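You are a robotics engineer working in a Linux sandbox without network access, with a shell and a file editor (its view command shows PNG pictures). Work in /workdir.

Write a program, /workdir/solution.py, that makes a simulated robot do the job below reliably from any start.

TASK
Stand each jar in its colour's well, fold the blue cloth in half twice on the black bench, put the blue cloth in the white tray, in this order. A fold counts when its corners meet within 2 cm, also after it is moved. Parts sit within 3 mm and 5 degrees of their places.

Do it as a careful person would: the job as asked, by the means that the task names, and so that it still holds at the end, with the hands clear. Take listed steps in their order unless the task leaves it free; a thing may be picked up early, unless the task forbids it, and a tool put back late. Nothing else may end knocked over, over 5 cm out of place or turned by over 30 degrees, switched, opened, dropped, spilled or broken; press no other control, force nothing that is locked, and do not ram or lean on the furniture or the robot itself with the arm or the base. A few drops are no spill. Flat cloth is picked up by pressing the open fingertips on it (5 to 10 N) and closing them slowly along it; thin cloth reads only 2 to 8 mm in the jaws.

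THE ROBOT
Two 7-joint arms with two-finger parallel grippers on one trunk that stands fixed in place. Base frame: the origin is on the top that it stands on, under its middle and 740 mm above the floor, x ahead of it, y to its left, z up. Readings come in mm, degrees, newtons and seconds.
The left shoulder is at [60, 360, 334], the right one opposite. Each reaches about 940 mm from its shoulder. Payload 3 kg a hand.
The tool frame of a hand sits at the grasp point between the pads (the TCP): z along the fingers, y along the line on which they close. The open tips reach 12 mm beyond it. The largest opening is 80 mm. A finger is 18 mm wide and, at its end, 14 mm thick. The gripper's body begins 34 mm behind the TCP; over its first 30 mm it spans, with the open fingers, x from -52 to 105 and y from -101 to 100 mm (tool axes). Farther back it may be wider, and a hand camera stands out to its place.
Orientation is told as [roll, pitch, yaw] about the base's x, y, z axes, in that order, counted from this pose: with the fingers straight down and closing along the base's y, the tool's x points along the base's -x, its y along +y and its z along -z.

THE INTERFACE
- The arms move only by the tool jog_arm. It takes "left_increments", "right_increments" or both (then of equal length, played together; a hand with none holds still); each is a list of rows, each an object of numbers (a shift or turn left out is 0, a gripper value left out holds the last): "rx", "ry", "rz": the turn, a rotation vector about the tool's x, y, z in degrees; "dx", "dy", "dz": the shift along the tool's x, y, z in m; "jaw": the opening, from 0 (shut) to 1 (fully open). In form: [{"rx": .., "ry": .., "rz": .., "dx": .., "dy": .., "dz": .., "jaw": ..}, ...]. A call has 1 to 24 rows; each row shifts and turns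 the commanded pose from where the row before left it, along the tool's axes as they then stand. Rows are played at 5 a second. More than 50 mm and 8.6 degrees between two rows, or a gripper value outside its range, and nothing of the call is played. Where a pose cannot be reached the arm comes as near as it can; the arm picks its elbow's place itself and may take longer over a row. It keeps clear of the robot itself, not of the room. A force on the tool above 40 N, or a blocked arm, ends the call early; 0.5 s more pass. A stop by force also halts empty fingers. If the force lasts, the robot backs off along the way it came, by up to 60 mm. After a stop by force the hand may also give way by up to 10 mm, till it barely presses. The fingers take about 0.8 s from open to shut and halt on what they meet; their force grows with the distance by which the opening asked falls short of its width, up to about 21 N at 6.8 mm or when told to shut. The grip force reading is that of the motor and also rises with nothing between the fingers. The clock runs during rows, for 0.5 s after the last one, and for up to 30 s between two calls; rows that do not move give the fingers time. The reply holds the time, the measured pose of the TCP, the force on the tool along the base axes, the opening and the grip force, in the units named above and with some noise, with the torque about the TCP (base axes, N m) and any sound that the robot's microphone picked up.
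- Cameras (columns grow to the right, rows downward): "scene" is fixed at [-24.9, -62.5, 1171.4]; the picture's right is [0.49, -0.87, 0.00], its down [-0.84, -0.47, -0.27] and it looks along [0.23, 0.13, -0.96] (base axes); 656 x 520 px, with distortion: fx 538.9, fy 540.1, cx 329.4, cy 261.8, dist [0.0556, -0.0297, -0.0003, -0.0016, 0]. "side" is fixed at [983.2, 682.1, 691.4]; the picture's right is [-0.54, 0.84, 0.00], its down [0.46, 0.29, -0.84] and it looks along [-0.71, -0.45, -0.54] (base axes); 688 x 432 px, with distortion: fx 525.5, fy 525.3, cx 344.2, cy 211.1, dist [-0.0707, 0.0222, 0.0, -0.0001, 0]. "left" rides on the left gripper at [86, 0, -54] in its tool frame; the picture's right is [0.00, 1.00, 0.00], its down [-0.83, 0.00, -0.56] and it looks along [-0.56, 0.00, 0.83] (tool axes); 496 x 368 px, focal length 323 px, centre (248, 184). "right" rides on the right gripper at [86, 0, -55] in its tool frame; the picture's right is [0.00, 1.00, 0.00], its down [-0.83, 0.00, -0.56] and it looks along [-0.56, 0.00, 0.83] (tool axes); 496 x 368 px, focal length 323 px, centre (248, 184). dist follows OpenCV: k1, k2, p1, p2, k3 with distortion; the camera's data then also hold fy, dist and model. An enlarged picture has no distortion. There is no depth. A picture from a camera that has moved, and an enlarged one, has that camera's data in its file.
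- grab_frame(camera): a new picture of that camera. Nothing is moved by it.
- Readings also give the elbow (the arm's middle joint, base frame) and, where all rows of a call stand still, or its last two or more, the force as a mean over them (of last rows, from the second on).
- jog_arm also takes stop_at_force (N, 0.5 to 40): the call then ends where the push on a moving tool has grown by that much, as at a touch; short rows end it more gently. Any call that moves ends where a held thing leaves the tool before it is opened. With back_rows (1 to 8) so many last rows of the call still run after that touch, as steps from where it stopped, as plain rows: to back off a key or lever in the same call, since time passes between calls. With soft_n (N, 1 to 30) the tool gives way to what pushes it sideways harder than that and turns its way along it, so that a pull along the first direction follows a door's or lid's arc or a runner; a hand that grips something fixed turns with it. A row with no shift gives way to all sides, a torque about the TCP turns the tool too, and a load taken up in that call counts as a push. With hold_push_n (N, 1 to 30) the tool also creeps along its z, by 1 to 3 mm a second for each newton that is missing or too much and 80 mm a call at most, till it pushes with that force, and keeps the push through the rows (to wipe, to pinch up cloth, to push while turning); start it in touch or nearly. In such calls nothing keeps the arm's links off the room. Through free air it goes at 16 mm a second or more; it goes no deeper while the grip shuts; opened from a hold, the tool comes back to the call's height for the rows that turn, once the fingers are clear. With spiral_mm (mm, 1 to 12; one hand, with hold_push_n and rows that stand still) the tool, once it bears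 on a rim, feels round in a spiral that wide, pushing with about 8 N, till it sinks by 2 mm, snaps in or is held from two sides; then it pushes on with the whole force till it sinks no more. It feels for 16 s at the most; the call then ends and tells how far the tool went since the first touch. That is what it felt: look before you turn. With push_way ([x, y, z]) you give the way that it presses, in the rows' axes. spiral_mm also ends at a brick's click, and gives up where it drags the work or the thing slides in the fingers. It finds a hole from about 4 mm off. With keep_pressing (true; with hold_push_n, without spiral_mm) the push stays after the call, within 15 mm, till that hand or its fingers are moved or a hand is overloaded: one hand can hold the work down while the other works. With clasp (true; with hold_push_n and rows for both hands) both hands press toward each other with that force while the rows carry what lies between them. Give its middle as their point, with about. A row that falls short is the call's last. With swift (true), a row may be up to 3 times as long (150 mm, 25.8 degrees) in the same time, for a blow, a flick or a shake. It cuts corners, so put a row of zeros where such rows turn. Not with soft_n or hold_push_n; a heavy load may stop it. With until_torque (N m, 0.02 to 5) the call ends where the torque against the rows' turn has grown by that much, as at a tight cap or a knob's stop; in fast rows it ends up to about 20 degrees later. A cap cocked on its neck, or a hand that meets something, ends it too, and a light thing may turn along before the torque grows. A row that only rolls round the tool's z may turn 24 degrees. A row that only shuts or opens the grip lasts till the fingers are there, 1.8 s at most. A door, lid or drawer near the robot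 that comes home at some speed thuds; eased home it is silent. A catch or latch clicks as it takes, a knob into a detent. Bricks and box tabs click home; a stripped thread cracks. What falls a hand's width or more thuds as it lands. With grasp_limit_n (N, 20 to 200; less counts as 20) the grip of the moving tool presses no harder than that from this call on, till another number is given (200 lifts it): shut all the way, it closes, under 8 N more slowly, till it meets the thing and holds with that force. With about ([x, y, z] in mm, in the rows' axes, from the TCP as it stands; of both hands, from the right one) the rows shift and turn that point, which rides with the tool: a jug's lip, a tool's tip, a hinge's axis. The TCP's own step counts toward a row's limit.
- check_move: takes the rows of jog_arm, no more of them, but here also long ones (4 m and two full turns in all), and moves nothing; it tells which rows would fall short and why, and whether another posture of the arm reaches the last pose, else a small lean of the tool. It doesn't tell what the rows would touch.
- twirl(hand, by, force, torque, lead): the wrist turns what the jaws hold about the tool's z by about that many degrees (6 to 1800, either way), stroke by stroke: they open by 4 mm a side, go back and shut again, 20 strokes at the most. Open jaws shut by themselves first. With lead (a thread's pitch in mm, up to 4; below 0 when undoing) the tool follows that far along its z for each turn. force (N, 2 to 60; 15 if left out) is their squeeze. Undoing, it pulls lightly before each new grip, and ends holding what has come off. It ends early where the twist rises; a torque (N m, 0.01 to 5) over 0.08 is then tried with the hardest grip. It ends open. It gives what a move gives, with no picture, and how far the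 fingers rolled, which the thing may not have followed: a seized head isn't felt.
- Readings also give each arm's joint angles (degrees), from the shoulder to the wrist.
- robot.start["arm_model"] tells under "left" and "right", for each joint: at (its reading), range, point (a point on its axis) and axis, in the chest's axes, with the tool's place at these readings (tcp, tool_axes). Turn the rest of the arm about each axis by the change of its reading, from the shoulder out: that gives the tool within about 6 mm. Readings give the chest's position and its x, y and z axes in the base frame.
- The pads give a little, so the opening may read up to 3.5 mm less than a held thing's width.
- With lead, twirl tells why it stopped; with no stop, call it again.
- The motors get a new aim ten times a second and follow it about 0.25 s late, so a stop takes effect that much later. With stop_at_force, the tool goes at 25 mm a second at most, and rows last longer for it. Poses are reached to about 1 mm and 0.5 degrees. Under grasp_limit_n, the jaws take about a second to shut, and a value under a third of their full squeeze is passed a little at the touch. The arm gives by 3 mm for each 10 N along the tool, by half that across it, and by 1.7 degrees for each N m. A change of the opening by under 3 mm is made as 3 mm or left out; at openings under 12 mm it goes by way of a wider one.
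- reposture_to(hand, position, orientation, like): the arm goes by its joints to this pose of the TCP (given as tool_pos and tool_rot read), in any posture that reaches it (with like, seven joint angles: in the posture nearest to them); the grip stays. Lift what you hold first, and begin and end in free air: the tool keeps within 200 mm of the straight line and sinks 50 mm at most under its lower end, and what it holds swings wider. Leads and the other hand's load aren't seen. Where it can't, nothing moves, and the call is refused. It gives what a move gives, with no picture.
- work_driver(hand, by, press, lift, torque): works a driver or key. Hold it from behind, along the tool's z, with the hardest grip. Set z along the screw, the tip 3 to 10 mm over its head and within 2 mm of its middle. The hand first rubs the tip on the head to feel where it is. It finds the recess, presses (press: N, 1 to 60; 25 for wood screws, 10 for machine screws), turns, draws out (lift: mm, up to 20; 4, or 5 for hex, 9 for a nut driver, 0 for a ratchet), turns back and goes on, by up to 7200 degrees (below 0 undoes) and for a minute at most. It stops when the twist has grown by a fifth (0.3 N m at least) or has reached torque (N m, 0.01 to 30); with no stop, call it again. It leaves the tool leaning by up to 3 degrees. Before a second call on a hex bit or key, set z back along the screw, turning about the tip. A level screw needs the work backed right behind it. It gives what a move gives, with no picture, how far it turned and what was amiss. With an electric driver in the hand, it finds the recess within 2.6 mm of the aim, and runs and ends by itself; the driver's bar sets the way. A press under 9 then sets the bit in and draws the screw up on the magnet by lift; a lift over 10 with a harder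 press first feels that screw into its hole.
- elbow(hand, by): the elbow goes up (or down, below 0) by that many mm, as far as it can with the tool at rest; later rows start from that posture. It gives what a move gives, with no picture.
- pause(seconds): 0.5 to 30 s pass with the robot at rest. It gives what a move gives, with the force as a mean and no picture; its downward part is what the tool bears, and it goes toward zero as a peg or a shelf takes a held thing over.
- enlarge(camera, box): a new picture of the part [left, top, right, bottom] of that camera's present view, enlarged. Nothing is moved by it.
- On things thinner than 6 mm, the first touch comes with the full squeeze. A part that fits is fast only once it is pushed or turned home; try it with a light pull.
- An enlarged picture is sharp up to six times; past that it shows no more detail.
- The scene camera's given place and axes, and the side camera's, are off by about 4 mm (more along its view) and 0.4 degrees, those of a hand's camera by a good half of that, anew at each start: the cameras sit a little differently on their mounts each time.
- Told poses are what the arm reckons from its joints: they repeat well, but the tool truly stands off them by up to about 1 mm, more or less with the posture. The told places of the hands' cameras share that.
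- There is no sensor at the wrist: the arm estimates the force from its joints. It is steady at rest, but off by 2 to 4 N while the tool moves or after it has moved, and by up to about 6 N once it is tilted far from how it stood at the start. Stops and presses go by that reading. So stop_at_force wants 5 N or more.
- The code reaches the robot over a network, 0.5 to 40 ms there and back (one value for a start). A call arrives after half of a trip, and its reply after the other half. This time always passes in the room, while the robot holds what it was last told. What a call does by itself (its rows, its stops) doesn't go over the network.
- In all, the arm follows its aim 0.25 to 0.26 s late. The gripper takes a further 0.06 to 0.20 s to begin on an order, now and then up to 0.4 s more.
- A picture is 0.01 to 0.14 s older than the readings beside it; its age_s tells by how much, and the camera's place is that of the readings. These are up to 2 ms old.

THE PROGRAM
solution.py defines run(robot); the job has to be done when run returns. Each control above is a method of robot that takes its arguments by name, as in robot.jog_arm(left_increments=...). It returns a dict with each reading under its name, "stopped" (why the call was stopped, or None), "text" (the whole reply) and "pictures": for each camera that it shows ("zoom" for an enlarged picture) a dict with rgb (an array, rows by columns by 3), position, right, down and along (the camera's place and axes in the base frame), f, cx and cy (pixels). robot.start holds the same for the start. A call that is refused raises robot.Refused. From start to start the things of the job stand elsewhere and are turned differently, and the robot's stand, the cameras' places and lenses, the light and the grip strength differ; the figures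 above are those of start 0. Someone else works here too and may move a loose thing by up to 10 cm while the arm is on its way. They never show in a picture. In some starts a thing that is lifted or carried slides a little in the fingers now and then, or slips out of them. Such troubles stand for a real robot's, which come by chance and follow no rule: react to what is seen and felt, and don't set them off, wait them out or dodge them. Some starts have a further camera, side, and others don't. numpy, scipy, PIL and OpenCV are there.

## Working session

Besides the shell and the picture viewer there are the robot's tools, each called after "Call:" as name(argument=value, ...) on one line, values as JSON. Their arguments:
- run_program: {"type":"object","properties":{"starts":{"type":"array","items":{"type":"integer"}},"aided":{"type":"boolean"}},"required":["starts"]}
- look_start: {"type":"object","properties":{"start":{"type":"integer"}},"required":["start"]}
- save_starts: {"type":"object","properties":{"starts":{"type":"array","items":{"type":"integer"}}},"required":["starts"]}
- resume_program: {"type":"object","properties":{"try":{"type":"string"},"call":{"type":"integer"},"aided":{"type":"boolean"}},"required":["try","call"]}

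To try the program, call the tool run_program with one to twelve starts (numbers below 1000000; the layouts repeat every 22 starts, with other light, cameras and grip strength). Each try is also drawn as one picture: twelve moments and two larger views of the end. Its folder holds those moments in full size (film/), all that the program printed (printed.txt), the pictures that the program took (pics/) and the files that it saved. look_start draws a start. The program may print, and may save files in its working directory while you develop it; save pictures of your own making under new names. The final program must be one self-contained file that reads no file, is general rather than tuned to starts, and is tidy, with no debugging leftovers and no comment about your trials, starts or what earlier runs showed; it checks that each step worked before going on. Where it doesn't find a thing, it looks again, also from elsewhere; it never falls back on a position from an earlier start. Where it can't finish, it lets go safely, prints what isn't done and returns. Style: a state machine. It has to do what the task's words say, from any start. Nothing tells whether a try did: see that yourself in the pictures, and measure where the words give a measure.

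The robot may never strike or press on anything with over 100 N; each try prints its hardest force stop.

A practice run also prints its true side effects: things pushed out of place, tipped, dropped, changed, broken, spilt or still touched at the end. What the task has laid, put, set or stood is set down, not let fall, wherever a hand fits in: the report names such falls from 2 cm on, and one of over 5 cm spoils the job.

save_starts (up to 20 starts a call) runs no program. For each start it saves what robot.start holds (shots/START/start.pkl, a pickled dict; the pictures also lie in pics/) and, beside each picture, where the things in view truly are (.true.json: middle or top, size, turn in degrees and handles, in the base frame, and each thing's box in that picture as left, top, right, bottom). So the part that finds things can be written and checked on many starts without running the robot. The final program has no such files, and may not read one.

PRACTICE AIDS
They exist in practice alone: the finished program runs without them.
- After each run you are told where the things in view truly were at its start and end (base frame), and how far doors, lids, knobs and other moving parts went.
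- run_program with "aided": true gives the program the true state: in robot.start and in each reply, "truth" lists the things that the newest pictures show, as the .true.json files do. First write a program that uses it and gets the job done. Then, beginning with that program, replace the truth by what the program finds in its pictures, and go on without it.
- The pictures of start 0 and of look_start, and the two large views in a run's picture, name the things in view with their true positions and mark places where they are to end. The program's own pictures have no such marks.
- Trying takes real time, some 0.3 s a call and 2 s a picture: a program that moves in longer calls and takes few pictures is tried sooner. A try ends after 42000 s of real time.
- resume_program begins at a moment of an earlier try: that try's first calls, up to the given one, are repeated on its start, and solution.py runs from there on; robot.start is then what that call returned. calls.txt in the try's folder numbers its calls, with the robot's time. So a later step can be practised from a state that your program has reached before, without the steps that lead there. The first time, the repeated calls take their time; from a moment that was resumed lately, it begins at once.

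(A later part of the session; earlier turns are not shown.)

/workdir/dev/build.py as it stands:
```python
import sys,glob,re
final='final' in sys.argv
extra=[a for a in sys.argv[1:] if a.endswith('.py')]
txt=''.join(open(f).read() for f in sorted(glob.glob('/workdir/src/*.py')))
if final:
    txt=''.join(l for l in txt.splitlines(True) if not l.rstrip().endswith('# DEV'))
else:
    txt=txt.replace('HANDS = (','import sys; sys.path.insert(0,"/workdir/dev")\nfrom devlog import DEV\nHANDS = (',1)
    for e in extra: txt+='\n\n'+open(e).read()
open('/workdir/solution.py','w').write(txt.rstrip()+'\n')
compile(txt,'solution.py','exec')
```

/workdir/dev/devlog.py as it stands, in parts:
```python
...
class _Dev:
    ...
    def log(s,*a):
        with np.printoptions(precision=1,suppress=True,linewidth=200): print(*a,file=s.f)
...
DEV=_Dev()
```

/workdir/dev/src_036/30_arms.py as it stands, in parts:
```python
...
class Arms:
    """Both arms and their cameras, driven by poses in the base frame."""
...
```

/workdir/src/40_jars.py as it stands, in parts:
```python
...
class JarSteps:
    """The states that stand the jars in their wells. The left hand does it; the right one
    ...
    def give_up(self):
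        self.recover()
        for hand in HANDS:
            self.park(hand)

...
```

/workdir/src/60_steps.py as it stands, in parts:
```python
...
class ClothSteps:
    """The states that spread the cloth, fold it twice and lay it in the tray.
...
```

```bash
cd /workdir; cat src/60_steps.py
```

```text
# ---------------------------------------------------------------- the cloth's states

LANE_X = 400.0
FOLD_LANE = (30.0, 105.0)                   # the y of the cloth's middle in each fold
PACKET_INSET = 31.0
FOLD_LEAD = (2.0, 0.0)
LEAST_READING = {1: 0.8, 2: 2.35, 4: 4.0}   # of the opening, with so many layers in the jaws


class ClothSteps:
    """The states that spread the cloth, fold it twice and lay it in the tray.

    Whatever hangs lowest from the fingers is a corner, and the corner that hangs lowest from
    another corner and a point on a far edge is its neighbour: so three regrasps bring one whole
    edge between the hands. For the folds the cloth is scooped up where it overhangs the bench,
    which takes all its layers and leaves no ridge in them."""

    def __init__(self, arms):
        self.arms, self.hands = arms, ClothHands(arms)
        self.middle = WORK_MIDDLE.copy()
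        self.edge = self.tray = self.shape = None
        self.folds = self.swaps = self.lays = self.scoops = self.searches = 0
        self.keeper = "left"                              # the hand that keeps hold of a corner
        self.overhangs, self.lanes = {}, {}

    def view_cloth(self, distance):
        """Looks down on the whole cloth, and on the bench's edge before it."""
        for _ in range(3):
            view = self.hands.look_down(np.clip(self.middle, (390, -150), (440, 450)), distance)
            self.shape = shape_in(view)
            self.middle = self.shape.middle
            edge = find_bench_edge(view)
            DEV.log("view", edge, round(self.shape.area / 973), self.shape.box_corners().tolist() and self.shape.box_corners().round().astype(int).tolist())  # DEV
            self.edge = self.edge or edge
            if self.edge and view.shows(view.project(np.insert(self.shape.points, 2, 0, axis=1)), 3).all():
                return
            distance = 520
        if not self.edge:
            raise Trouble("the bench's edge is not in view")

    # spreading

    def has_front_edge(self, shape):
        """Whether a whole edge of the cloth lies flat and square at its front."""
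        right, left = shape.box()[:2]
        corners = shape.box_corners()[:2]
        side = corners[1] - corners[0]
        square = all(abs(shape.corner_at(index).angle - 94) < 20 for index in (right, left))
        bow = gap_to_line(shape.side(right, left), *corners).max()
        placed = np.all(np.abs(corners - [self.edge - 60, 20]) < (95, 250))
        DEV.log("inspect", norm(side), square, round(bow), placed, round(shape.area / 973))  # DEV
        return (square and bow < 28 and placed and abs(norm(side) - CLOTH_SIDE - 3) < 14
                and shape.area > 0.5 * CLOTH_SIDE ** 2)

    def inspect(self):
        self.folds = self.scoops = 0
        self.view_cloth(470)
        return self.take_front_edge if self.has_front_edge(self.shape) else self.pick_up

    def pick_up(self):
        """Takes the cloth by the end that is easiest to reach."""
        end = min(self.shape.ends(), key=lambda end: norm(end.xy - (LANE_X, 0)))
        self.keeper = "left" if end.xy[1] > -60 else "right"
        self.hands.step_aside(OTHER[self.keeper])
        self.hands.pinch(self.keeper, pinch_at_corner, self.shape, end.xy)
        return self.draw_out

    def draw_out(self):
        """Hangs the cloth from one hand and lays it down, trailing, towards that hand's side."""
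        hands, hand, way = self.hands, self.keeper, SIDE[self.keeper]
        self.lays = 0
        hands.step_aside(OTHER[hand])
        hands.carry({hand: hands.lifted(hand, 170)}, {hand: hold(hand, (LANE_X, -170 * way), 420)})
        self.arms.untwist(hand)
        hands.carry({hand: hold(hand, (LANE_X, 40 * way), 250)}, {hand: hold(hand, (LANE_X, 265 * way), 45)})
        return self.take_tail

    def change_hands(self, shape, corner):
        """Lets go of the cloth and takes it by that corner with the other hand."""
        self.hands.let_go(self.keeper)
        self.hands.step_aside(self.keeper)
        self.keeper = OTHER[self.keeper]
        self.hands.pinch(self.keeper, pinch_at_corner, shape, corner)
        return self.draw_out

    def take_tail(self):
        """The trailing end is a corner. If the cloth trails short or is thick in the jaws it does
        not hang by a corner yet, and the free hand takes over; else it takes an edge beside it."""
        hands, keeper, free = self.hands, self.keeper, OTHER[self.keeper]
        shape = hands.look_from_side(free, (LANE_X, 30 * SIDE[free]), 340)
        tail = shape.farthest(towards(90 * SIDE[free]))
        held, tip = self.arms.aim[keeper].p[:2], shape.points[tail]
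        DEV.log("trails", norm(tip - held))  # DEV
        if norm(tip - held) < 300 or (self.arms.opening(keeper) > 3.6 and self.swaps < 2):
            self.swaps += 1
            return self.change_hands(shape, tip)
        self.swaps = 0
        spots = np.array([shape.stretch(tail, way * 110)[-1] for way in (1, -1)])
        hands.pinch(free, pinch_at_edge, shape, spots[gap_to_line(spots, held, tip).argmax()])
        return self.lay_in

    def lay_in(self):
        """Stretches the cloth between the hands, lowers it before the bench and draws it in
        over the edge, which smooths it and leaves its farthest corner trailing."""
        arms, hands = self.arms, self.hands
        self.lays += 1
        left, right = (arms.aim[hand].p[:2] for hand in HANDS)
        span, line = hands.span() - 5, heading(left - right)
        middle = np.array([self.edge - 75, 15.0])
        hands.carry({hand: hands.lifted(hand, 150) for hand in HANDS},
                    pair((middle + (left + right) / 2) / 2, 230, span, (line + 90) / 2),
                    pair(middle, HANG_Z, span))
        arms.raise_elbows()
        arms.play({hand: [pose] for hand, pose in pair(middle, HANG_Z, 400).items()}, step=5.0, stop_at_force=5)
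        DEV.log("stretched", span, hands.span())  # DEV
        span = max(hands.span() - 9, HANDS_APART)
        hands.carry(pair(middle, HANG_Z, span))
        DEV.snap(arms)  # DEV
        if self.lays == 1:
            inward = ((-40, 110), (-150, 42), (-238, 36))
        else:
            inward = ((-114, 125), (-228, 130), (-222, 40))
            self.keeper = OTHER[self.keeper]
        hands.carry(*[pair(np.array([self.edge + x, 15.0]), z, span) for x, z in ((45, HANG_Z), (45, 130), *inward)],
                    step=30.0)
        hands.let_go(OTHER[self.keeper])
        return self.take_neighbour

    def take_neighbour(self):
        """The corner that trails is a neighbour of the one that is held."""
        hands, keeper, free = self.hands, self.keeper, OTHER[self.keeper]
        shape = hands.look_from_side(free, (self.edge - 110, 15.0), 420)
        if self.has_front_edge(shape) or (self.lays > 1 and shape.area > 0.6 * CLOTH_SIDE ** 2):
            hands.let_go(keeper)
            self.middle = shape.middle
            return self.inspect
        held = self.arms.aim[keeper].p[:2]
        tip = shape.points[shape.farthest(towards(15 * SIDE[keeper]))]
        DEV.log("neighbour", tip, norm(tip - held))  # DEV
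        if self.lays > 1 or norm(tip - held) > CLOTH_SIDE + 10 or tip[0] < held[0] + 50:
            return self.draw_out
        if norm(tip - held) < HANDS_APART + 20:
            return self.change_hands(shape, tip)
        hands.pinch(free, pinch_at_corner, shape, tip, heading(SIDE[keeper] * (held - tip)))
        return self.lay_in

    # folding

    def front_points(self):
        """Where on the cloth's front edge each hand is to scoop it up."""
        right, left = self.shape.box_corners()[:2]
        front = self.shape.side(*self.shape.box()[:2])
        lanes = ({"left": left[1] - INSET, "right": right[1] + INSET} if self.folds < 2
                 else {"left": left[1] - PACKET_INSET})
        return {hand: np.array([np.median(front[np.argsort(np.abs(front[:, 1] - y))[:9], 0]), y])
                for hand, y in lanes.items()}

    def take_front_edge(self):
        """Slides the cloth's front edge out over the bench's and scoops it up. An edge that is
        askew, or that droops and hides its length, is first drawn back and looked at again."""
        hands, layers = self.hands, 2 ** self.folds
        points = self.front_points()
        DEV.log("front", points)  # DEV
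        self.scoops += 1
        if self.scoops > 4:
            return self.pick_up
        middle = np.mean(list(points.values()), 0)
        line = heading(points["left"] - points["right"]) if layers == 1 else 90.0
        overhang = OVERHANG + (6 if layers == 4 else 0)
        drooping = max(xy[0] for xy in points.values()) > self.edge + (4 if layers == 1 else overhang + 6)
        unsure = drooping or abs(line - 90) > 8
        shift = min(self.edge - 30 - middle[0], -35 * drooping) if unsure else self.edge + overhang - middle[0]
        if layers == 1:
            span = norm(points["left"] - points["right"])
            points = {hand: middle + [shift, SIDE[hand] * span / 2] for hand in HANDS}

            def way(share, z):
                now = line + share * (90 - line)
                return pair(middle + [share * shift, 0] + 60 * towards(now + 90), z, span - 20, now)
        else:
            points = {hand: xy + [shift, 0] for hand, xy in points.items()}

            def way(share, z):
                return {"left": hold("left", (middle[0] - 65 + share * shift, self.shape.middle[1]), z)}

        if unsure or abs(shift) > 3:
            hands.slide(way, layers, 30, legs=3)
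        if unsure:
            return self.look_again
        self.lanes = {hand: xy[1] for hand, xy in points.items()}
        self.overhangs = {hand: xy[0] - self.edge for hand, xy in points.items()}
        hands.scoop(self.lanes, self.edge)
        if min(map(self.arms.opening, self.lanes)) < LEAST_READING[layers]:
            hands.let_go(*self.lanes, away=(40.0, 0.0))
            return self.look_again
        return self.fold if self.folds < 2 else self.lay_in_tray

    def look_again(self):
        self.view_cloth(430)
        return self.take_front_edge

    def lift_front_edge(self, z, lean=0.0):
        self.hands.carry(*[{hand: hold(hand, (self.edge - back, y), height, 90, leaning, TOE)
                            for hand, y in self.lanes.items()}
                           for back, height, leaning in ((20, 110, 35), (40, z, lean))])

    def fold(self):
        """Lowers the hanging cloth before the bench and draws it in over the edge till its lower
        half lies flat, then carries the held corners forward onto that half's corners."""
        arms, hands = self.arms, self.hands
        thickness = CLOTH_THICKNESS * 2 ** self.folds
        reach = (self.lanes["left"] - self.lanes["right"]) / 2 + 1
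        ends = {hand: np.array([self.edge - 35, FOLD_LANE[self.folds] + SIDE[hand] * reach]) for hand in HANDS}

        def station(back, z, lean=0.0):
            return {hand: hold(hand, ends[hand] - [back[hand] if isinstance(back, dict) else back, 0],
                               z, 90, lean, TOE) for hand in HANDS}

        def find_ends():
            corners = {hand: find_lower_corner(arms.look(hand), ends[hand] + [0, SIDE[hand] * INSET],
                                               np.array([1, SIDE[hand]]), thickness) for hand in HANDS}
            DEV.log("lower", corners)  # DEV
            if any(corner is None for corner in corners.values()):
                raise Trouble("the lower half's corners are not in view")
            if abs(norm(corners["left"] - corners["right"]) - 2 * (reach + INSET)) > 22:
                raise Trouble("the lower half does not lie flat")
            middle = np.mean(list(corners.values()), 0)[1]
            return {hand: np.array([corners[hand][0], middle + SIDE[hand] * reach]) for hand in HANDS}

        self.lift_front_edge(HANG_Z + 10)
        arms.raise_elbows()
        hands.carry(station(-82, HANG_Z + 10), step=15.0)
        arms.wait(1.0)
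        hands.carry(station(-82, 135), station(190, 135), step=25.0)
        hands.carry(station(135, 115), station(90, 90, 10), step=25.0)
        ends = find_ends()
        hands.carry(station(50, 52, 30), step=15.0)
        ends = find_ends()
        short = {hand: out - FOLD_LEAD[self.folds] for hand, out in self.overhangs.items()}
        hands.carry(station(short, 19 + thickness, 45), step=10.0)
        DEV.log("aimed", ends, short); arms.look("left")  # DEV
        hands.draw_off(np.array([36.0, 0.0, 3.0]), *HANDS)
        self.middle = (ends["left"] + ends["right"]) / 2 - [78, 0]
        return self.check_fold

    def is_folded(self, folds):
        """Whether the outline last seen is the rectangle that so many good folds leave."""
        shape = self.shape
        wanted = sorted([CLOTH_SIDE / 2, CLOTH_SIDE / (1 if folds == 1 else 2)])
        DEV.log("folded?", np.sort(shape.sides) - wanted, shape.area / shape.sides.prod())  # DEV
        return np.abs(np.sort(shape.sides) - wanted).max() < 26 and shape.area > 0.85 * shape.sides.prod()

    def check_fold(self):
        self.view_cloth(400)
        if not self.is_folded(self.folds + 1):
            return self.pick_up
        self.folds += 1
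        self.scoops = 0
        return self.turn_strip if self.folds == 1 else self.look_for_tray

    def turn_strip(self):
        """Turns the strip by a quarter under light fingers, so that an end faces the front."""
        corners = self.shape.box_corners()
        start, line = corners.mean(0), heading(corners[1] + corners[2] - corners[0] - corners[3])
        self.middle = np.array([self.edge - 162, FOLD_LANE[1]])
        self.hands.slide(lambda share, z: pair(start + share * (self.middle - start), z, HANDS_APART + 30,
                                               line + share * (180 - line)), 2, 70, legs=9)
        self.view_cloth(430)
        return self.take_front_edge if self.is_folded(1) else self.pick_up

    # into the tray

    def look_for_tray(self):
        places = ((340, 520), (300, 620), (400, 420), (420, 640))
        place = np.array(places[self.searches % len(places)], float)
        self.searches += 1
        self.tray = find_tray(self.hands.look_down(place, 480), place)
        return self.look_again if self.tray else self.look_for_tray

    def way_into_tray(self):
        """The heading that the packet is to have in the tray, and where the fingers come to
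        the tray and end in it. The way runs along a diagonal and keeps off the arm's foot."""
        ways = []
        for axis in self.tray.turn + np.arange(0, 180, 90):
            end = self.tray.middle + 54 * towards(axis) + 46 * towards(axis + 90)
            lead = end - 320 * towards(axis + 40)
            crowding = max(240 - gap_to_line(np.array([[60, 360]]), lead, end)[0], 0)
            ways.append((crowding + 0.5 * abs(axis - 88), axis, np.minimum(lead, (self.edge - 35, math.inf)), end))
        return min(ways, key=lambda way: way[0])[1:]

    def lay_in_tray(self):
        """Draws the packet by its open corner along the bench and over a corner of the tray:
        trailing like this it stays flat, whereas it would curl up if it hung."""
        hands = self.hands
        axis, lead, end = self.way_into_tray()
        start = np.array([self.edge, self.lanes["left"]])

        def station(xy, z, turn=axis, lean=28.0):
            return {"left": clear_of_tray(self.tray, eased("left", hold("left", xy, z, turn + 90, lean)))}

        def before_end(by, z):
            return station(end + by * unit(lead - end), z)

        hands.carry({"left": hold("left", start + [3, 4], 24, 93, 45)}, station(start + [-25, 45], 36, 22, 30), step=12.0)
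        hands.carry(station((start + lead) / 2, 58, 50), station(lead, 62, (axis + 60) / 2), before_end(235, 64), step=15.0)
        DEV.snap(self.arms)  # DEV
        hands.carry(before_end(110, 58), before_end(30, 36), station(end, 26), step=12.0)
        hands.draw_off(np.append(20 * towards(axis), 22), "left")
        return self.check_tray

    def check_tray(self):
        view = self.hands.look_down(np.maximum(self.tray.middle, (320, 0)), 430)
        self.shape = shape_in(view, TRAY_FLOOR + 6)
        self.middle = self.shape.middle
        self.tray = find_tray(view, self.tray.middle) or self.tray
        inside = outside_tray(self.tray, self.shape.points).max()
        DEV.log("in tray", inside)  # DEV
        return self.withdraw if self.is_folded(2) and inside < 0 else self.pick_up

    def withdraw(self):
        for hand in HANDS:
            self.hands.step_aside(hand)
        return None

    def give_up(self):
        """Lowers what is held onto the bench and takes the hands away."""
        for hand in list(self.hands.holding):
            self.arms.play({hand: [hold(hand, (LANE_X, 120 * SIDE[hand]), 40)]}, step=20.0, ease=True)
            self.hands.let_go(hand)
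        self.withdraw()

    def recover(self):
        """Cloth that is still held is drawn out afresh from one hand; else it is looked for."""
        arms, hands = self.arms, self.hands
        held = [hand for hand in (self.keeper, OTHER[self.keeper])
                if hand in hands.holding and hands.has_cloth(hand)]
        hands.holding = set(held[:1])
        free = [hand for hand in HANDS if hand not in hands.holding]
        arms.grip(44, *free)
        arms.play({hand: [hands.lifted(hand, 140)] for hand in free})
        arms.raise_elbows()
        if not held:
            return self.inspect
        self.keeper = held[0]
        return self.draw_out
```

```bash
cd /workdir; cat dev/devlog.py; cat dev/s.sh dev/f.sh dev/l.sh; cat dev/mock.py | head -80; ls dev
```

```text
import pickle, time, numpy as np
from scipy.spatial.transform import Rotation as _R
_M=pickle.load(open('/workdir/shots/0/start.pkl','rb'))['arm_model']
def skeleton(h,q):
    m=_M[h]; P=np.array(m['point']+[m['tcp']],float); Ax=np.array(m['axis'],float)
    for j in range(7):
        r=_R.from_rotvec(Ax[j]/np.linalg.norm(Ax[j])*(q[j]-m['at'][j]),degrees=True).as_matrix()
        P[j+1:]=(P[j+1:]-P[j])@r.T+P[j]; Ax[j+1:]=Ax[j+1:]@r.T
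    P[:,2]+=334; d=(P[7]-P[6])/np.linalg.norm(P[7]-P[6])
    pts=[P[0]-[0,0,300],P[0],P[2],P[3],P[4],P[7]-207*d,P[7]-100*d]
    return np.vstack([np.linspace(a,b,12) for a,b in zip(pts,pts[1:])])
class _Dev:
    def __init__(s):
        s.f=open('log.txt','w',buffering=1); s.n=0; s.limit=380; s.t=time.time(); s.truth={}; s.pk=open('pics.pkl','wb')
    def log(s,*a):
        with np.printoptions(precision=1,suppress=True,linewidth=200): print(*a,file=s.f)
    def reply(s,arms,r):
        t=time.time(); L=arms.readings
        for h in ('left','right'):
            q=np.radians(L[h+'_joint angles']); x=60+316*np.sin(q[1])*np.cos(q[0])
            if x<-120 or q[3]>np.radians(172): s.log('WARN posture',h,round(x),L[h+'_joint angles'],L[h+'_tool_pos'])
        a,b=(skeleton(h,L[h+'_joint angles']) for h in ('left','right')); D=np.linalg.norm(a[:,None]-b,axis=2)
        if D.min()<165: s.log('WARN arms',round(D.min()),np.array(np.unravel_index(D.argmin(),D.shape))/12)
        s.log('  t%.1f (%.0fs)'%(L['clock'],t-s.t),*[f"{h[0].upper()} {np.round(L[h+'_tool_pos']).astype(int).tolist()}{np.round(L[h+'_tool_rot']).astype(int).tolist()} F{np.round(L[h+'_wrist_force']).astype(int).tolist()} o{L[h+'_opening']} q{np.round(L[h+'_joint angles']).astype(int).tolist()}".replace(', ',',') for h in ('left','right')],r['stopped'] or '', *[f'{k}={r[k]}' for k in r if not k.startswith(('left_','right_','chest','clock','text','pictures','stopped','truth','left joints','right joints','stops so'))]); s.text=r['text']; s.t=t
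    def picture(s,arms,cam,r):
        for t in r.get('truth',[]): s.truth[t['name']]=t
        pickle.dump(dict(cam=cam,pic=r['pictures'][cam],fix=arms.fix.get(cam,np.zeros(6)),truth=r.get('truth'),read={k:v for k,v in arms.readings.items() if k.startswith(('left_','right_','clock'))}),s.pk); s.pk.flush()
        c=[t for t in r.get('truth',[]) if 'cloth' in t['name']]
        new=c and c[0]['own_corners']!=getattr(s,'oc',0); s.oc=c[0]['own_corners'] if c else 0
        s.log('  pic',s.n,cam,*([np.array(c[0]['own_corners']).astype(int).tolist(),c[0]['top_z'],c[0]['lies_open']] if new else [])); s.n+=1
    def snap(s,arms):
        cam='side' if 'side' in arms.robot.start['pictures'] else 'scene'
        s.picture(arms,cam,arms.robot.grab_frame(camera=cam))
DEV=_Dev()
#!/bin/bash
# short story of the cloth part of each run
for d in /workdir/runs/$1*; do echo "== $(basename $d)"; awk '/STATE inspect/{f=1} f' $d/log.txt | grep -E '^(STATE|TROUBLE|pinched|scooped|stretched|SHORT|WARN|inspect|trails|neighbour|folded|in tray|front|lower)|stopped in' | sed 's/ q\[[^]]*\]//g; s/np.float64(//g; s/np.True_/T/g; s/np.False_/F/g; s/\(\.[0-9]\)[0-9]*/\1/g; s/^  \(t[0-9.]*\).*stopped in row/\1 STOP/; s/STATE /\n>/; s/the force on the tool changed.*/touch/; s/the force on the tool//; s/(the readings.*//; s/; the commanded.*//; s/\(WARN posture [a-z]* [-0-9]*\).*/\1/' | grep -v 'hand): touch' | tr '\n' ' ' | sed 's/  >/\n>/g; s/  */ /g' | cut -c1-${2:-220}; echo; done
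#!/bin/bash
# corner story from the first take_front_edge on
awk '/STATE (take_front_edge|look_for_tray)/{f=1} f' /workdir/runs/$1/log.txt | grep -E '^(STATE|TROUBLE|scooped|folded|in tray|SHORT|WARN|untw|  pic [0-9]* [a-z]* \[)' | sed 's/array(//g; s/np.float64(//g; s/, /,/g; s/\(\.[0-9]\)[0-9]*/\1/g' | cut -c1-${2:-110}
#!/bin/bash
grep -v '^  pic [0-9]* [a-z]*$' /workdir/runs/$1*/log.txt | sed 's/ q\[[^]]*\]//g; s/array(//g; s/np.float64(//g; s/\.0\b//g; s/, /,/g; s/stopped in row/STOP/; s/the force on the tool//' | cut -c1-${2:-150}
# dry run of states against a robot that follows every row; pictures are stand-ins
import sys,os,pickle; sys.path.insert(0,'/workdir'); sys.path.insert(0,'/workdir/dev'); os.makedirs('/tmp/mk',exist_ok=True); os.chdir('/tmp/mk')
import numpy as np, solution as S
from scipy.spatial.transform import Rotation as Ro
class Robot:
    class Refused(Exception): pass
    def __init__(s):
        s.start=pickle.load(open('/workdir/shots/0/start.pkl','rb')); s.r={k:v for k,v in s.start.items() if k.startswith(('left_','right_','clock'))}; s.r.update(text='',stopped=None)
    def jog_arm(s,**k):
        for h in S.HANDS:
            ro,pi,ya=s.r[h+'_tool_rot']; R=S.attitude(ya,pi,ro); p=np.array(s.r[h+'_tool_pos'],float)
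            for w in k.get(h+'_increments',[]):
                d=np.array([w.get(a,0) for a in ('dx','dy','dz')])*1000; t=[w.get(a,0) for a in ('rx','ry','rz')]
                assert np.linalg.norm(d)<=50 and np.linalg.norm(t)<=8.6,(d,t)
                p=p+R@d; R=R@Ro.from_rotvec(t,degrees=True).as_matrix()
                if 'jaw' in w: s.r[h+'_opening']=max(4.5,80*w['jaw'])
            s.r[h+'_tool_pos']=p.tolist(); s.r[h+'_tool_rot']=Ro.from_matrix(R@np.diag([-1,1,-1.])).as_euler('xyz',degrees=True).tolist()
        s.r['clock']+=0.5+0.2*len(k.get('left_increments') or k['right_increments']); return dict(s.r)
    def grab_frame(s,camera): return dict(s.r,pictures=s.start['pictures'])
    def pause(s,**k): return dict(s.r)
    elbow=pause
    def check_move(s,**k): return dict(text='')
def rect(x0,x1,y0,y1):
    c=np.array([[x1,y0],[x1,y1],[x0,y1],[x0,y0],[x1,y0]],float); return S.Shape(np.vstack([np.linspace(a,b,150,endpoint=False) for a,b in zip(c,c[1:])]))
if __name__=='__main__':
    A=S.Arms(Robot()); C=S.ClothSteps(A); C.edge=529.5
    S.find_lower_corner=lambda v,near,o,z: near+2
    shapes=[rect(340,496,-126,186),rect(205,517,27,183),rect(340,496,27,183),rect(340,496,27,183),rect(340,496,27,183)]
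    def vc(d): C.shape=shapes.pop(0)
    C.view_cloth=vc; C.shape=rect(210,520,-140,172); st=C.take_front_edge
    S.shape_in=lambda v: rect(300,480,-50,100); S.find_tray=lambda v,a: S.Tray(np.array([300.,520]),20.)
    while st and st.__name__!='check_tray':
        S.DEV.log('STATE',st.__name__); st=st()
__pycache__
base.py
build.py
cfg.json
cfg.py
devlog.py
ed.py
f.sh
kit.py
l.sh
lib.py
mock.py
mont.py
old_cloth.py
s.sh
show.sh
src_031
src_035
src_036
t_cal.py
t_cal2.py
t_col.py
t_edge.py
t_edge2.py
t_held.py
t_lid.py
t_lid2.py
t_tray.py
tops.py
v.sh
w.py
w2.py
x1.py
x2.py
x3.py
x4.py
x5.py
x6.py
```

```bash
cd /workdir; cat > src/90_run.py <<'EOF'
# ---------------------------------------------------------------- the state machine

def work(robot, part, state, steps):
    """Runs one part's states until one names no successor; tells whether that was reached."""
    for _ in range(steps):
        DEV.log("STATE", state.__name__)  # DEV
        if state.__name__ in ("pick_up", "draw_out", "take_neighbour", "take_tail") and part.arms.readings["clock"] > DEV.limit: return False  # DEV
        try:
            state = state()
        except (Trouble, robot.Refused) as trouble:
            DEV.log("TROUBLE", trouble)  # DEV
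            state = part.recover
        if state is None:
            return True
    try:
        part.give_up()
    except (Trouble, robot.Refused) as trouble:
        print("The hands could not be taken clear: %s." % trouble)
    return False


def run(robot):
    arms = Arms(robot)
    jars = JarSteps(arms)
    if not work(robot, jars, jars.survey, 90):
        print("Not done: the jars are not all in their wells, and the cloth is not folded.")
        return
    cloth = ClothSteps(arms)
    if not work(robot, cloth, cloth.inspect, 150):
        print("Not done: the cloth is not folded twice and in the tray.")
EOF
sed -i 's/s.limit=380/s.limit=480/' dev/devlog.py; python3 dev/build.py && python3 dev/mock.py && echo ok
```

```text
ok
```

Call:
run_program(starts=[0,1,2,3,4,5,6,7,8,9,10,11], aided=true)

```text
start 0: the program ran to its end; ended at 189 s after 277 calls; force stops 0; side effects: none; picture: runs/038_start0/film.png
truly, at the start (base frame, mm): rough paste jar middle [458.0, -19.0, 22.0], turned 77.0 degrees; coarse paste jar middle [306.0, 77.0, 22.0], turned -15.0 degrees; medium paste jar middle [220.0, -320.0, 22.0], turned -169.0 degrees; fine paste jar middle [330.0, -69.0, 22.0], turned 76.0 degrees; blue cloth middle [294.0, 280.0, 19.0], its own corners [[286.0, 163.0, 1.0], [239.0, 288.0, 1.0], [284.0, 389.0, 1.0], [322.0, 305.0, 61.0]], 26% lying open; black bench top [150.0, 200.0, 0.0], turned 90.0 degrees; tray top [339.0, 538.0, 4.0], turned 101.0 degrees; white tray middle [339.0, 538.0, 15.0], turned 101.0 degrees; paste holder middle [200.0, -120.0, 12.0], turned 90.0 degrees
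truly, at the end (base frame, mm): rough paste jar middle [196.0, -211.0, 28.0], turned 62.0 degrees; coarse paste jar middle [196.0, -150.0, 28.0], turned -30.0 degrees; medium paste jar middle [220.0, -320.0, 22.0], turned -169.0 degrees; fine paste jar middle [196.0, -30.0, 28.0], turned 61.0 degrees; blue cloth middle [294.0, 280.0, 19.0], its own corners [[286.0, 163.0, 1.0], [239.0, 288.0, 1.0], [284.0, 389.0, 1.0], [322.0, 305.0, 61.0]], 26% lying open; black bench top [150.0, 200.0, 0.0], turned 90.0 degrees; tray top [339.0, 538.0, 4.0], turned 101.0 degrees; white tray middle [339.0, 538.0, 15.0], turned 101.0 degrees
Not done: the jars are not all in their wells, and the cloth is not folded.

start 1: the program ran to its end; ended at 512 s after 313 calls; force stops 0; side effects: none; picture: runs/038_start1/film.png
truly, at the start (base frame, mm): rough paste jar middle [262.0, -353.0, 22.0], turned -28.0 degrees; coarse paste jar middle [475.0, -121.0, 22.0], turned -122.0 degrees; medium paste jar middle [258.0, 77.0, 22.0], turned -80.0 degrees; fine paste jar middle [428.0, -6.0, 22.0], turned 133.0 degrees; blue cloth middle [354.0, 193.0, 21.0], its own corners [[333.0, 72.0, 1.0], [316.0, 200.0, 1.0], [420.0, 287.0, 1.0], [416.0, 233.0, 49.0]], 22% lying open; black bench top [150.0, 200.0, 0.0], turned 90.0 degrees; tray top [295.0, 574.0, 4.0], turned 59.0 degrees
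truly, at the end (base frame, mm): rough paste jar middle [197.0, -210.0, 28.0], turned -28.0 degrees; coarse paste jar middle [197.0, -150.0, 28.0], turned -137.0 degrees; medium paste jar middle [197.0, -90.0, 28.0], turned -46.0 degrees; fine paste jar middle [196.0, -30.0, 28.0], turned 118.0 degrees; blue cloth middle [300.0, 582.0, 8.0], its own corners [[274.0, 686.0, 9.0], [278.0, 648.0, 5.0], [273.0, 674.0, 24.0], [276.0, 682.0, 15.0]], 27% lying open; black bench top [150.0, 200.0, 0.0], turned 90.0 degrees; tray top [295.0, 574.0, 4.0], turned 59.0 degrees; white tray middle [295.0, 574.0, 15.0], turned 59.0 degrees

start 2: the program ran to its end; ended at 482 s after 299 calls; force stops 13, the hardest at 44 N; side effects: pk cloth is still touched; picture: runs/038_start2/film.png
truly, at the start (base frame, mm): rough paste jar middle [489.0, -231.0, 22.0], turned -152.0 degrees; coarse paste jar middle [383.0, -220.0, 22.0], turned 175.0 degrees; medium paste jar middle [315.0, -358.0, 22.0], turned 173.0 degrees; fine paste jar middle [324.0, -114.0, 22.0], turned 96.0 degrees; blue cloth middle [288.0, 226.0, 20.0], its own corners [[326.0, 103.0, 1.0], [266.0, 227.0, 1.0], [322.0, 335.0, 3.0], [256.0, 296.0, 43.0]], 21% lying open; black bench top [150.0, 150.0, 0.0], turned 90.0 degrees; tray top [296.0, 463.0, 4.0], turned 105.0 degrees; paste holder middle [200.0, -170.0, 12.0], turned 90.0 degrees
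truly, at the end (base frame, mm): rough paste jar middle [196.0, -260.0, 28.0], turned -166.0 degrees; coarse paste jar middle [195.0, -200.0, 28.0], turned 161.0 degrees; medium paste jar middle [196.0, -140.0, 28.0], turned 159.0 degrees; fine paste jar middle [195.0, -80.0, 28.0], turned 81.0 degrees; blue cloth middle [409.0, -85.0, 18.0], its own corners [[516.0, 107.0, 5.0], [328.0, -51.0, 1.0], [400.0, -281.0, 42.0], [370.0, -63.0, 4.0]], 45% lying open; black bench top [150.0, 150.0, 0.0], turned 90.0 degrees; tray top [409.0, 103.0, 4.0], turned -179.0 degrees; white tray middle [409.0, 103.0, 15.0], turned -179.0 degrees; paste holder middle [200.0, -170.0, 12.0], turned 90.0 degrees
Not done: the cloth is not folded twice and in the tray.

start 3: the program ran to its end; ended at 486 s after 302 calls; force stops 0; side effects: pk cloth is still touched; picture: runs/038_start3/film.png
truly, at the start (base frame, mm): rough paste jar middle [371.0, -95.0, 22.0], turned -80.0 degrees; coarse paste jar middle [446.0, -146.0, 22.0], turned 13.0 degrees; medium paste jar middle [338.0, -217.0, 22.0], turned 34.0 degrees; fine paste jar middle [271.0, 12.0, 22.0], turned -176.0 degrees; blue cloth middle [297.0, 198.0, 22.0], its own corners [[275.0, 81.0, 1.0], [271.0, 218.0, 1.0], [353.0, 297.0, 1.0], [248.0, 239.0, 26.0]], 19% lying open; black bench top [150.0, 200.0, 0.0], turned 90.0 degrees; tray top [331.0, 557.0, 4.0], turned 84.0 degrees; white tray middle [331.0, 557.0, 15.0], turned 84.0 degrees
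truly, at the end (base frame, mm): rough paste jar middle [196.0, -210.0, 28.0], turned -95.0 degrees; coarse paste jar middle [196.0, -150.0, 28.0], turned -2.0 degrees; medium paste jar middle [196.0, -90.0, 28.0], turned 21.0 degrees; fine paste jar middle [196.0, -30.0, 28.0], turned -161.0 degrees; blue cloth middle [399.0, -130.0, 14.0], its own corners [[487.0, -100.0, 1.0], [410.0, -304.0, 1.0], [484.0, -22.0, 1.0], [376.0, 20.0, 9.0]], 38% lying open; black bench top [150.0, 200.0, 0.0], turned 90.0 degrees; tray top [331.0, 557.0, 4.0], turned 84.0 degrees; paste holder middle [200.0, -120.0, 12.0], turned 90.0 degrees
Not done: the cloth is not folded twice and in the tray.

start 4: the program ran to its end; ended at 511 s after 303 calls; force stops 1, the hardest at 40 N; side effects: pk cloth is still touched; picture: runs/038_start4/film.png
truly, at the start (base frame, mm): rough paste jar middle [246.0, 75.0, 23.0], turned -139.0 degrees; coarse paste jar middle [296.0, -350.0, 22.0], turned -60.0 degrees; medium paste jar middle [317.0, 22.0, 22.0], turned -111.0 degrees; fine paste jar middle [426.0, -206.0, 22.0], turned 172.0 degrees; blue cloth middle [266.0, 177.0, 20.0], its own corners [[261.0, 82.0, 1.0], [228.0, 200.0, 1.0], [238.0, 293.0, 1.0], [267.0, 243.0, 26.0]], 24% lying open; black bench top [150.0, 150.0, 0.0], turned 90.0 degrees; tray top [305.0, 498.0, 4.0], turned 55.0 degrees
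truly, at the end (base frame, mm): rough paste jar middle [196.0, -260.0, 28.0], turned -109.0 degrees; coarse paste jar middle [196.0, -200.0, 28.0], turned -69.0 degrees; medium paste jar middle [196.0, -139.0, 28.0], turned -126.0 degrees; fine paste jar middle [195.0, -80.0, 28.0], turned 166.0 degrees; blue cloth middle [393.0, 62.0, 13.0], its own corners [[425.0, 141.0, 1.0], [415.0, 261.0, 1.0], [396.0, 83.0, 1.0], [322.0, -114.0, 6.0]], 44% lying open; black bench top [150.0, 150.0, 0.0], turned 90.0 degrees; tray top [305.0, 498.0, 4.0], turned 55.0 degrees; paste holder middle [200.0, -170.0, 12.0], turned 90.0 degrees; white tray middle [305.0, 498.0, 15.0], turned 55.0 degrees
Not done: the cloth is not folded twice and in the tray.

start 5: the program ran to its end; ended at 481 s after 286 calls; force stops 0; side effects: pk cloth is still touched; picture: runs/038_start5/film.png
truly, at the start (base frame, mm): rough paste jar middle [280.0, -317.0, 22.0], turned 120.0 degrees; coarse paste jar middle [466.0, -224.0, 22.0], turned -179.0 degrees; medium paste jar middle [378.0, -10.0, 22.0], turned 118.0 degrees; fine paste jar middle [382.0, -102.0, 22.0], turned 131.0 degrees; blue cloth middle [263.0, 199.0, 22.0], its own corners [[306.0, 86.0, 1.0], [248.0, 208.0, 1.0], [272.0, 300.0, 1.0], [255.0, 261.0, 27.0]], 22% lying open; black bench top [150.0, 200.0, 0.0], turned 90.0 degrees; tray top [291.0, 564.0, 4.0], turned 98.0 degrees
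truly, at the end (base frame, mm): rough paste jar middle [196.0, -211.0, 28.0], turned 105.0 degrees; coarse paste jar middle [196.0, -150.0, 28.0], turned 166.0 degrees; medium paste jar middle [196.0, -91.0, 28.0], turned 102.0 degrees; fine paste jar middle [196.0, -30.0, 28.0], turned 116.0 degrees; blue cloth middle [322.0, 43.0, 9.0], its own corners [[435.0, 74.0, 3.0], [245.0, 246.0, 11.0], [476.0, 42.0, 1.0], [306.0, -156.0, 15.0]], 52% lying open; black bench top [150.0, 200.0, 0.0], turned 90.0 degrees; tray top [291.0, 564.0, 4.0], turned 98.0 degrees; paste holder middle [200.0, -120.0, 12.0], turned 90.0 degrees; white tray middle [291.0, 564.0, 15.0], turned 98.0 degrees
Not done: the cloth is not folded twice and in the tray.

start 6: the program ran to its end; ended at 512 s after 288 calls; force stops 0; side effects: pk cloth is still touched; picture: runs/038_start6/film.png
truly, at the start (base frame, mm): rough paste jar middle [280.0, -146.0, 22.0], turned 24.0 degrees; coarse paste jar middle [315.0, -81.0, 22.0], turned 101.0 degrees; medium paste jar middle [444.0, -36.0, 22.0], turned 101.0 degrees; fine paste jar middle [218.0, 76.0, 22.0], turned 147.0 degrees; blue cloth middle [285.0, 243.0, 23.0], its own corners [[232.0, 141.0, 1.0], [253.0, 272.0, 1.0], [371.0, 316.0, 1.0], [245.0, 281.0, 27.0]], 19% lying open; black bench top [150.0, 200.0, 0.0], turned 90.0 degrees; tray top [261.0, 575.0, 4.0], turned 99.0 degrees; white tray middle [261.0, 575.0, 15.0], turned 99.0 degrees; paste holder middle [200.0, -120.0, 12.0], turned 90.0 degrees
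truly, at the end (base frame, mm): rough paste jar middle [196.0, -210.0, 28.0], turned 84.0 degrees; coarse paste jar middle [196.0, -149.0, 28.0], turned 86.0 degrees; medium paste jar middle [196.0, -90.0, 28.0], turned 86.0 degrees; fine paste jar middle [196.0, -30.0, 28.0], turned 132.0 degrees; blue cloth middle [325.0, 31.0, 10.0], its own corners [[411.0, -62.0, 6.0], [387.0, -153.0, 1.0], [428.0, 159.0, 1.0], [312.0, 219.0, 11.0]], 51% lying open; black bench top [150.0, 200.0, 0.0], turned 90.0 degrees; tray top [261.0, 575.0, 4.0], turned 99.0 degrees; paste holder middle [200.0, -120.0, 12.0], turned 90.0 degrees
Not done: the cloth is not folded twice and in the tray.

start 7: the program ran to its end; ended at 389 s after 265 calls; force stops 1, the hardest at 40 N; side effects: none; picture: runs/038_start7/film.png
truly, at the start (base frame, mm): rough paste jar middle [478.0, -82.0, 22.0], turned -85.0 degrees; coarse paste jar middle [193.0, 66.0, 22.0], turned -1.0 degrees; medium paste jar middle [340.0, -3.0, 22.0], turned 67.0 degrees; fine paste jar middle [331.0, -122.0, 22.0], turned -124.0 degrees; blue cloth middle [292.0, 240.0, 23.0], its own corners [[323.0, 128.0, 1.0], [262.0, 255.0, 1.0], [314.0, 360.0, 1.0], [240.0, 255.0, 44.0]], 19% lying open; black bench top [150.0, 200.0, 0.0], turned 90.0 degrees; tray top [327.0, 513.0, 4.0], turned 88.0 degrees; white tray middle [327.0, 513.0, 15.0], turned 88.0 degrees; paste holder middle [200.0, -120.0, 12.0], turned 90.0 degrees
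truly, at the end (base frame, mm): rough paste jar middle [197.0, -210.0, 28.0], turned -100.0 degrees; coarse paste jar middle [196.0, -150.0, 28.0], turned -17.0 degrees; medium paste jar middle [196.0, -90.0, 28.0], turned 52.0 degrees; fine paste jar middle [196.0, -30.0, 28.0], turned -138.0 degrees; blue cloth middle [330.0, 520.0, 8.0], its own corners [[255.0, 596.0, 5.0], [258.0, 594.0, 7.0], [258.0, 598.0, 8.0], [262.0, 586.0, 19.0]], 27% lying open; black bench top [150.0, 200.0, 0.0], turned 90.0 degrees; tray top [327.0, 513.0, 4.0], turned 88.0 degrees; white tray middle [327.0, 513.0, 15.0], turned 88.0 degrees

start 8: the program ran to its end; ended at 487 s after 289 calls; force stops 0; side effects: pk cloth is still touched; picture: runs/038_start8/film.png
truly, at the start (base frame, mm): rough paste jar middle [289.0, -25.0, 22.0], turned -88.0 degrees; coarse paste jar middle [357.0, -228.0, 22.0], turned -55.0 degrees; medium paste jar middle [305.0, 78.0, 22.0], turned 106.0 degrees; fine paste jar middle [457.0, -10.0, 22.0], turned -155.0 degrees; blue cloth middle [302.0, 241.0, 25.0], its own corners [[289.0, 120.0, 1.0], [281.0, 258.0, 1.0], [365.0, 338.0, 1.0], [259.0, 304.0, 32.0]], 20% lying open; black bench top [150.0, 200.0, 0.0], turned 90.0 degrees; tray top [162.0, 574.0, 4.0], turned 71.0 degrees
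truly, at the end (base frame, mm): rough paste jar middle [197.0, -210.0, 28.0], turned -59.0 degrees; coarse paste jar middle [197.0, -150.0, 28.0], turned -70.0 degrees; medium paste jar middle [196.0, -90.0, 28.0], turned 94.0 degrees; fine paste jar middle [196.0, -30.0, 28.0], turned -171.0 degrees; blue cloth middle [382.0, -100.0, 16.0], its own corners [[433.0, -281.0, 1.0], [375.0, -41.0, 1.0], [360.0, -37.0, 1.0], [425.0, -21.0, 12.0]], 28% lying open; black bench top [150.0, 200.0, 0.0], turned 90.0 degrees; tray top [162.0, 574.0, 4.0], turned 71.0 degrees; paste holder middle [200.0, -120.0, 12.0], turned 90.0 degrees
Not done: the cloth is not folded twice and in the tray.

start 9: the program ran to its end; ended at 601 s after 362 calls; force stops 1, the hardest at 40 N; side effects: none; picture: runs/038_start9/film.png
truly, at the start (base frame, mm): rough paste jar middle [392.0, -279.0, 22.0], turned -111.0 degrees; coarse paste jar middle [370.0, -60.0, 22.0], turned -22.0 degrees; medium paste jar middle [212.0, 140.0, 22.0], turned -49.0 degrees; fine paste jar middle [316.0, -295.0, 22.0], turned -88.0 degrees; blue cloth middle [299.0, 249.0, 21.0], its own corners [[330.0, 136.0, 1.0], [271.0, 260.0, 1.0], [300.0, 352.0, 1.0], [256.0, 278.0, 39.0]], 19% lying open; black bench top [150.0, 200.0, 0.0], turned 90.0 degrees; tray top [237.0, 580.0, 4.0], turned 106.0 degrees
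truly, at the end (base frame, mm): rough paste jar middle [196.0, -210.0, 28.0], turned -126.0 degrees; coarse paste jar middle [196.0, -150.0, 28.0], turned -37.0 degrees; medium paste jar middle [196.0, -90.0, 28.0], turned -64.0 degrees; fine paste jar middle [196.0, -30.0, 28.0], turned -104.0 degrees; blue cloth middle [231.0, 586.0, 8.0], its own corners [[143.0, 644.0, 7.0], [150.0, 638.0, 10.0], [139.0, 642.0, 5.0], [141.0, 642.0, 7.0]], 27% lying open; black bench top [150.0, 200.0, 0.0], turned 90.0 degrees; tray top [237.0, 580.0, 4.0], turned 106.0 degrees

start 10: the program ran to its end; ended at 377 s after 253 calls; force stops 0; side effects: none; picture: runs/038_start10/film.png
truly, at the start (base frame, mm): rough paste jar middle [310.0, -136.0, 22.0], turned -120.0 degrees; coarse paste jar middle [390.0, 62.0, 22.0], turned -57.0 degrees; medium paste jar middle [210.0, 71.0, 22.0], turned -87.0 degrees; fine paste jar middle [436.0, -76.0, 22.0], turned 79.0 degrees; blue cloth middle [355.0, 174.0, 28.0], its own corners [[400.0, 98.0, 1.0], [326.0, 185.0, 1.0], [380.0, 291.0, 1.0], [288.0, 220.0, 18.0]], 20% lying open; black bench top [150.0, 200.0, 0.0], turned 90.0 degrees; tray top [300.0, 508.0, 4.0], turned 86.0 degrees; white tray middle [300.0, 508.0, 15.0], turned 86.0 degrees; paste holder middle [200.0, -120.0, 12.0], turned 90.0 degrees
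truly, at the end (base frame, mm): rough paste jar middle [196.0, -210.0, 28.0], turned -135.0 degrees; coarse paste jar middle [196.0, -150.0, 28.0], turned -28.0 degrees; medium paste jar middle [196.0, -90.0, 28.0], turned -101.0 degrees; fine paste jar middle [196.0, -30.0, 28.0], turned 64.0 degrees; blue cloth middle [304.0, 514.0, 8.0], its own corners [[238.0, 598.0, 5.0], [240.0, 597.0, 7.0], [241.0, 596.0, 8.0], [243.0, 590.0, 10.0]], 27% lying open; black bench top [150.0, 200.0, 0.0], turned 90.0 degrees; tray top [300.0, 508.0, 4.0], turned 86.0 degrees; white tray middle [300.0, 508.0, 15.0], turned 86.0 degrees

start 11: the program ran to its end; ended at 395 s after 253 calls; force stops 0; side effects: none; picture: runs/038_start11/film.png
truly, at the start (base frame, mm): rough paste jar middle [390.0, 68.0, 22.0], turned -108.0 degrees; coarse paste jar middle [369.0, -300.0, 22.0], turned 98.0 degrees; medium paste jar middle [257.0, 49.0, 22.0], turned 177.0 degrees; fine paste jar middle [452.0, -168.0, 22.0], turned -110.0 degrees; blue cloth middle [338.0, 238.0, 21.0], its own corners [[312.0, 133.0, 4.0], [310.0, 264.0, 1.0], [394.0, 348.0, 1.0], [308.0, 280.0, 45.0]], 20% lying open; tray top [290.0, 522.0, 4.0], turned 58.0 degrees; white tray middle [290.0, 522.0, 15.0], turned 58.0 degrees
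truly, at the end (base frame, mm): rough paste jar middle [196.0, -210.0, 28.0], turned -123.0 degrees; coarse paste jar middle [196.0, -150.0, 28.0], turned 83.0 degrees; medium paste jar middle [196.0, -90.0, 28.0], turned 162.0 degrees; fine paste jar middle [196.0, -30.0, 28.0], turned -125.0 degrees; blue cloth middle [296.0, 533.0, 8.0], its own corners [[275.0, 636.0, 5.0], [277.0, 637.0, 6.0], [280.0, 636.0, 8.0], [272.0, 630.0, 9.0]], 28% lying open; black bench top [150.0, 200.0, 0.0], turned 90.0 degrees; tray top [290.0, 522.0, 4.0], turned 58.0 degrees; white tray middle [290.0, 522.0, 15.0], turned 58.0 degrees
```

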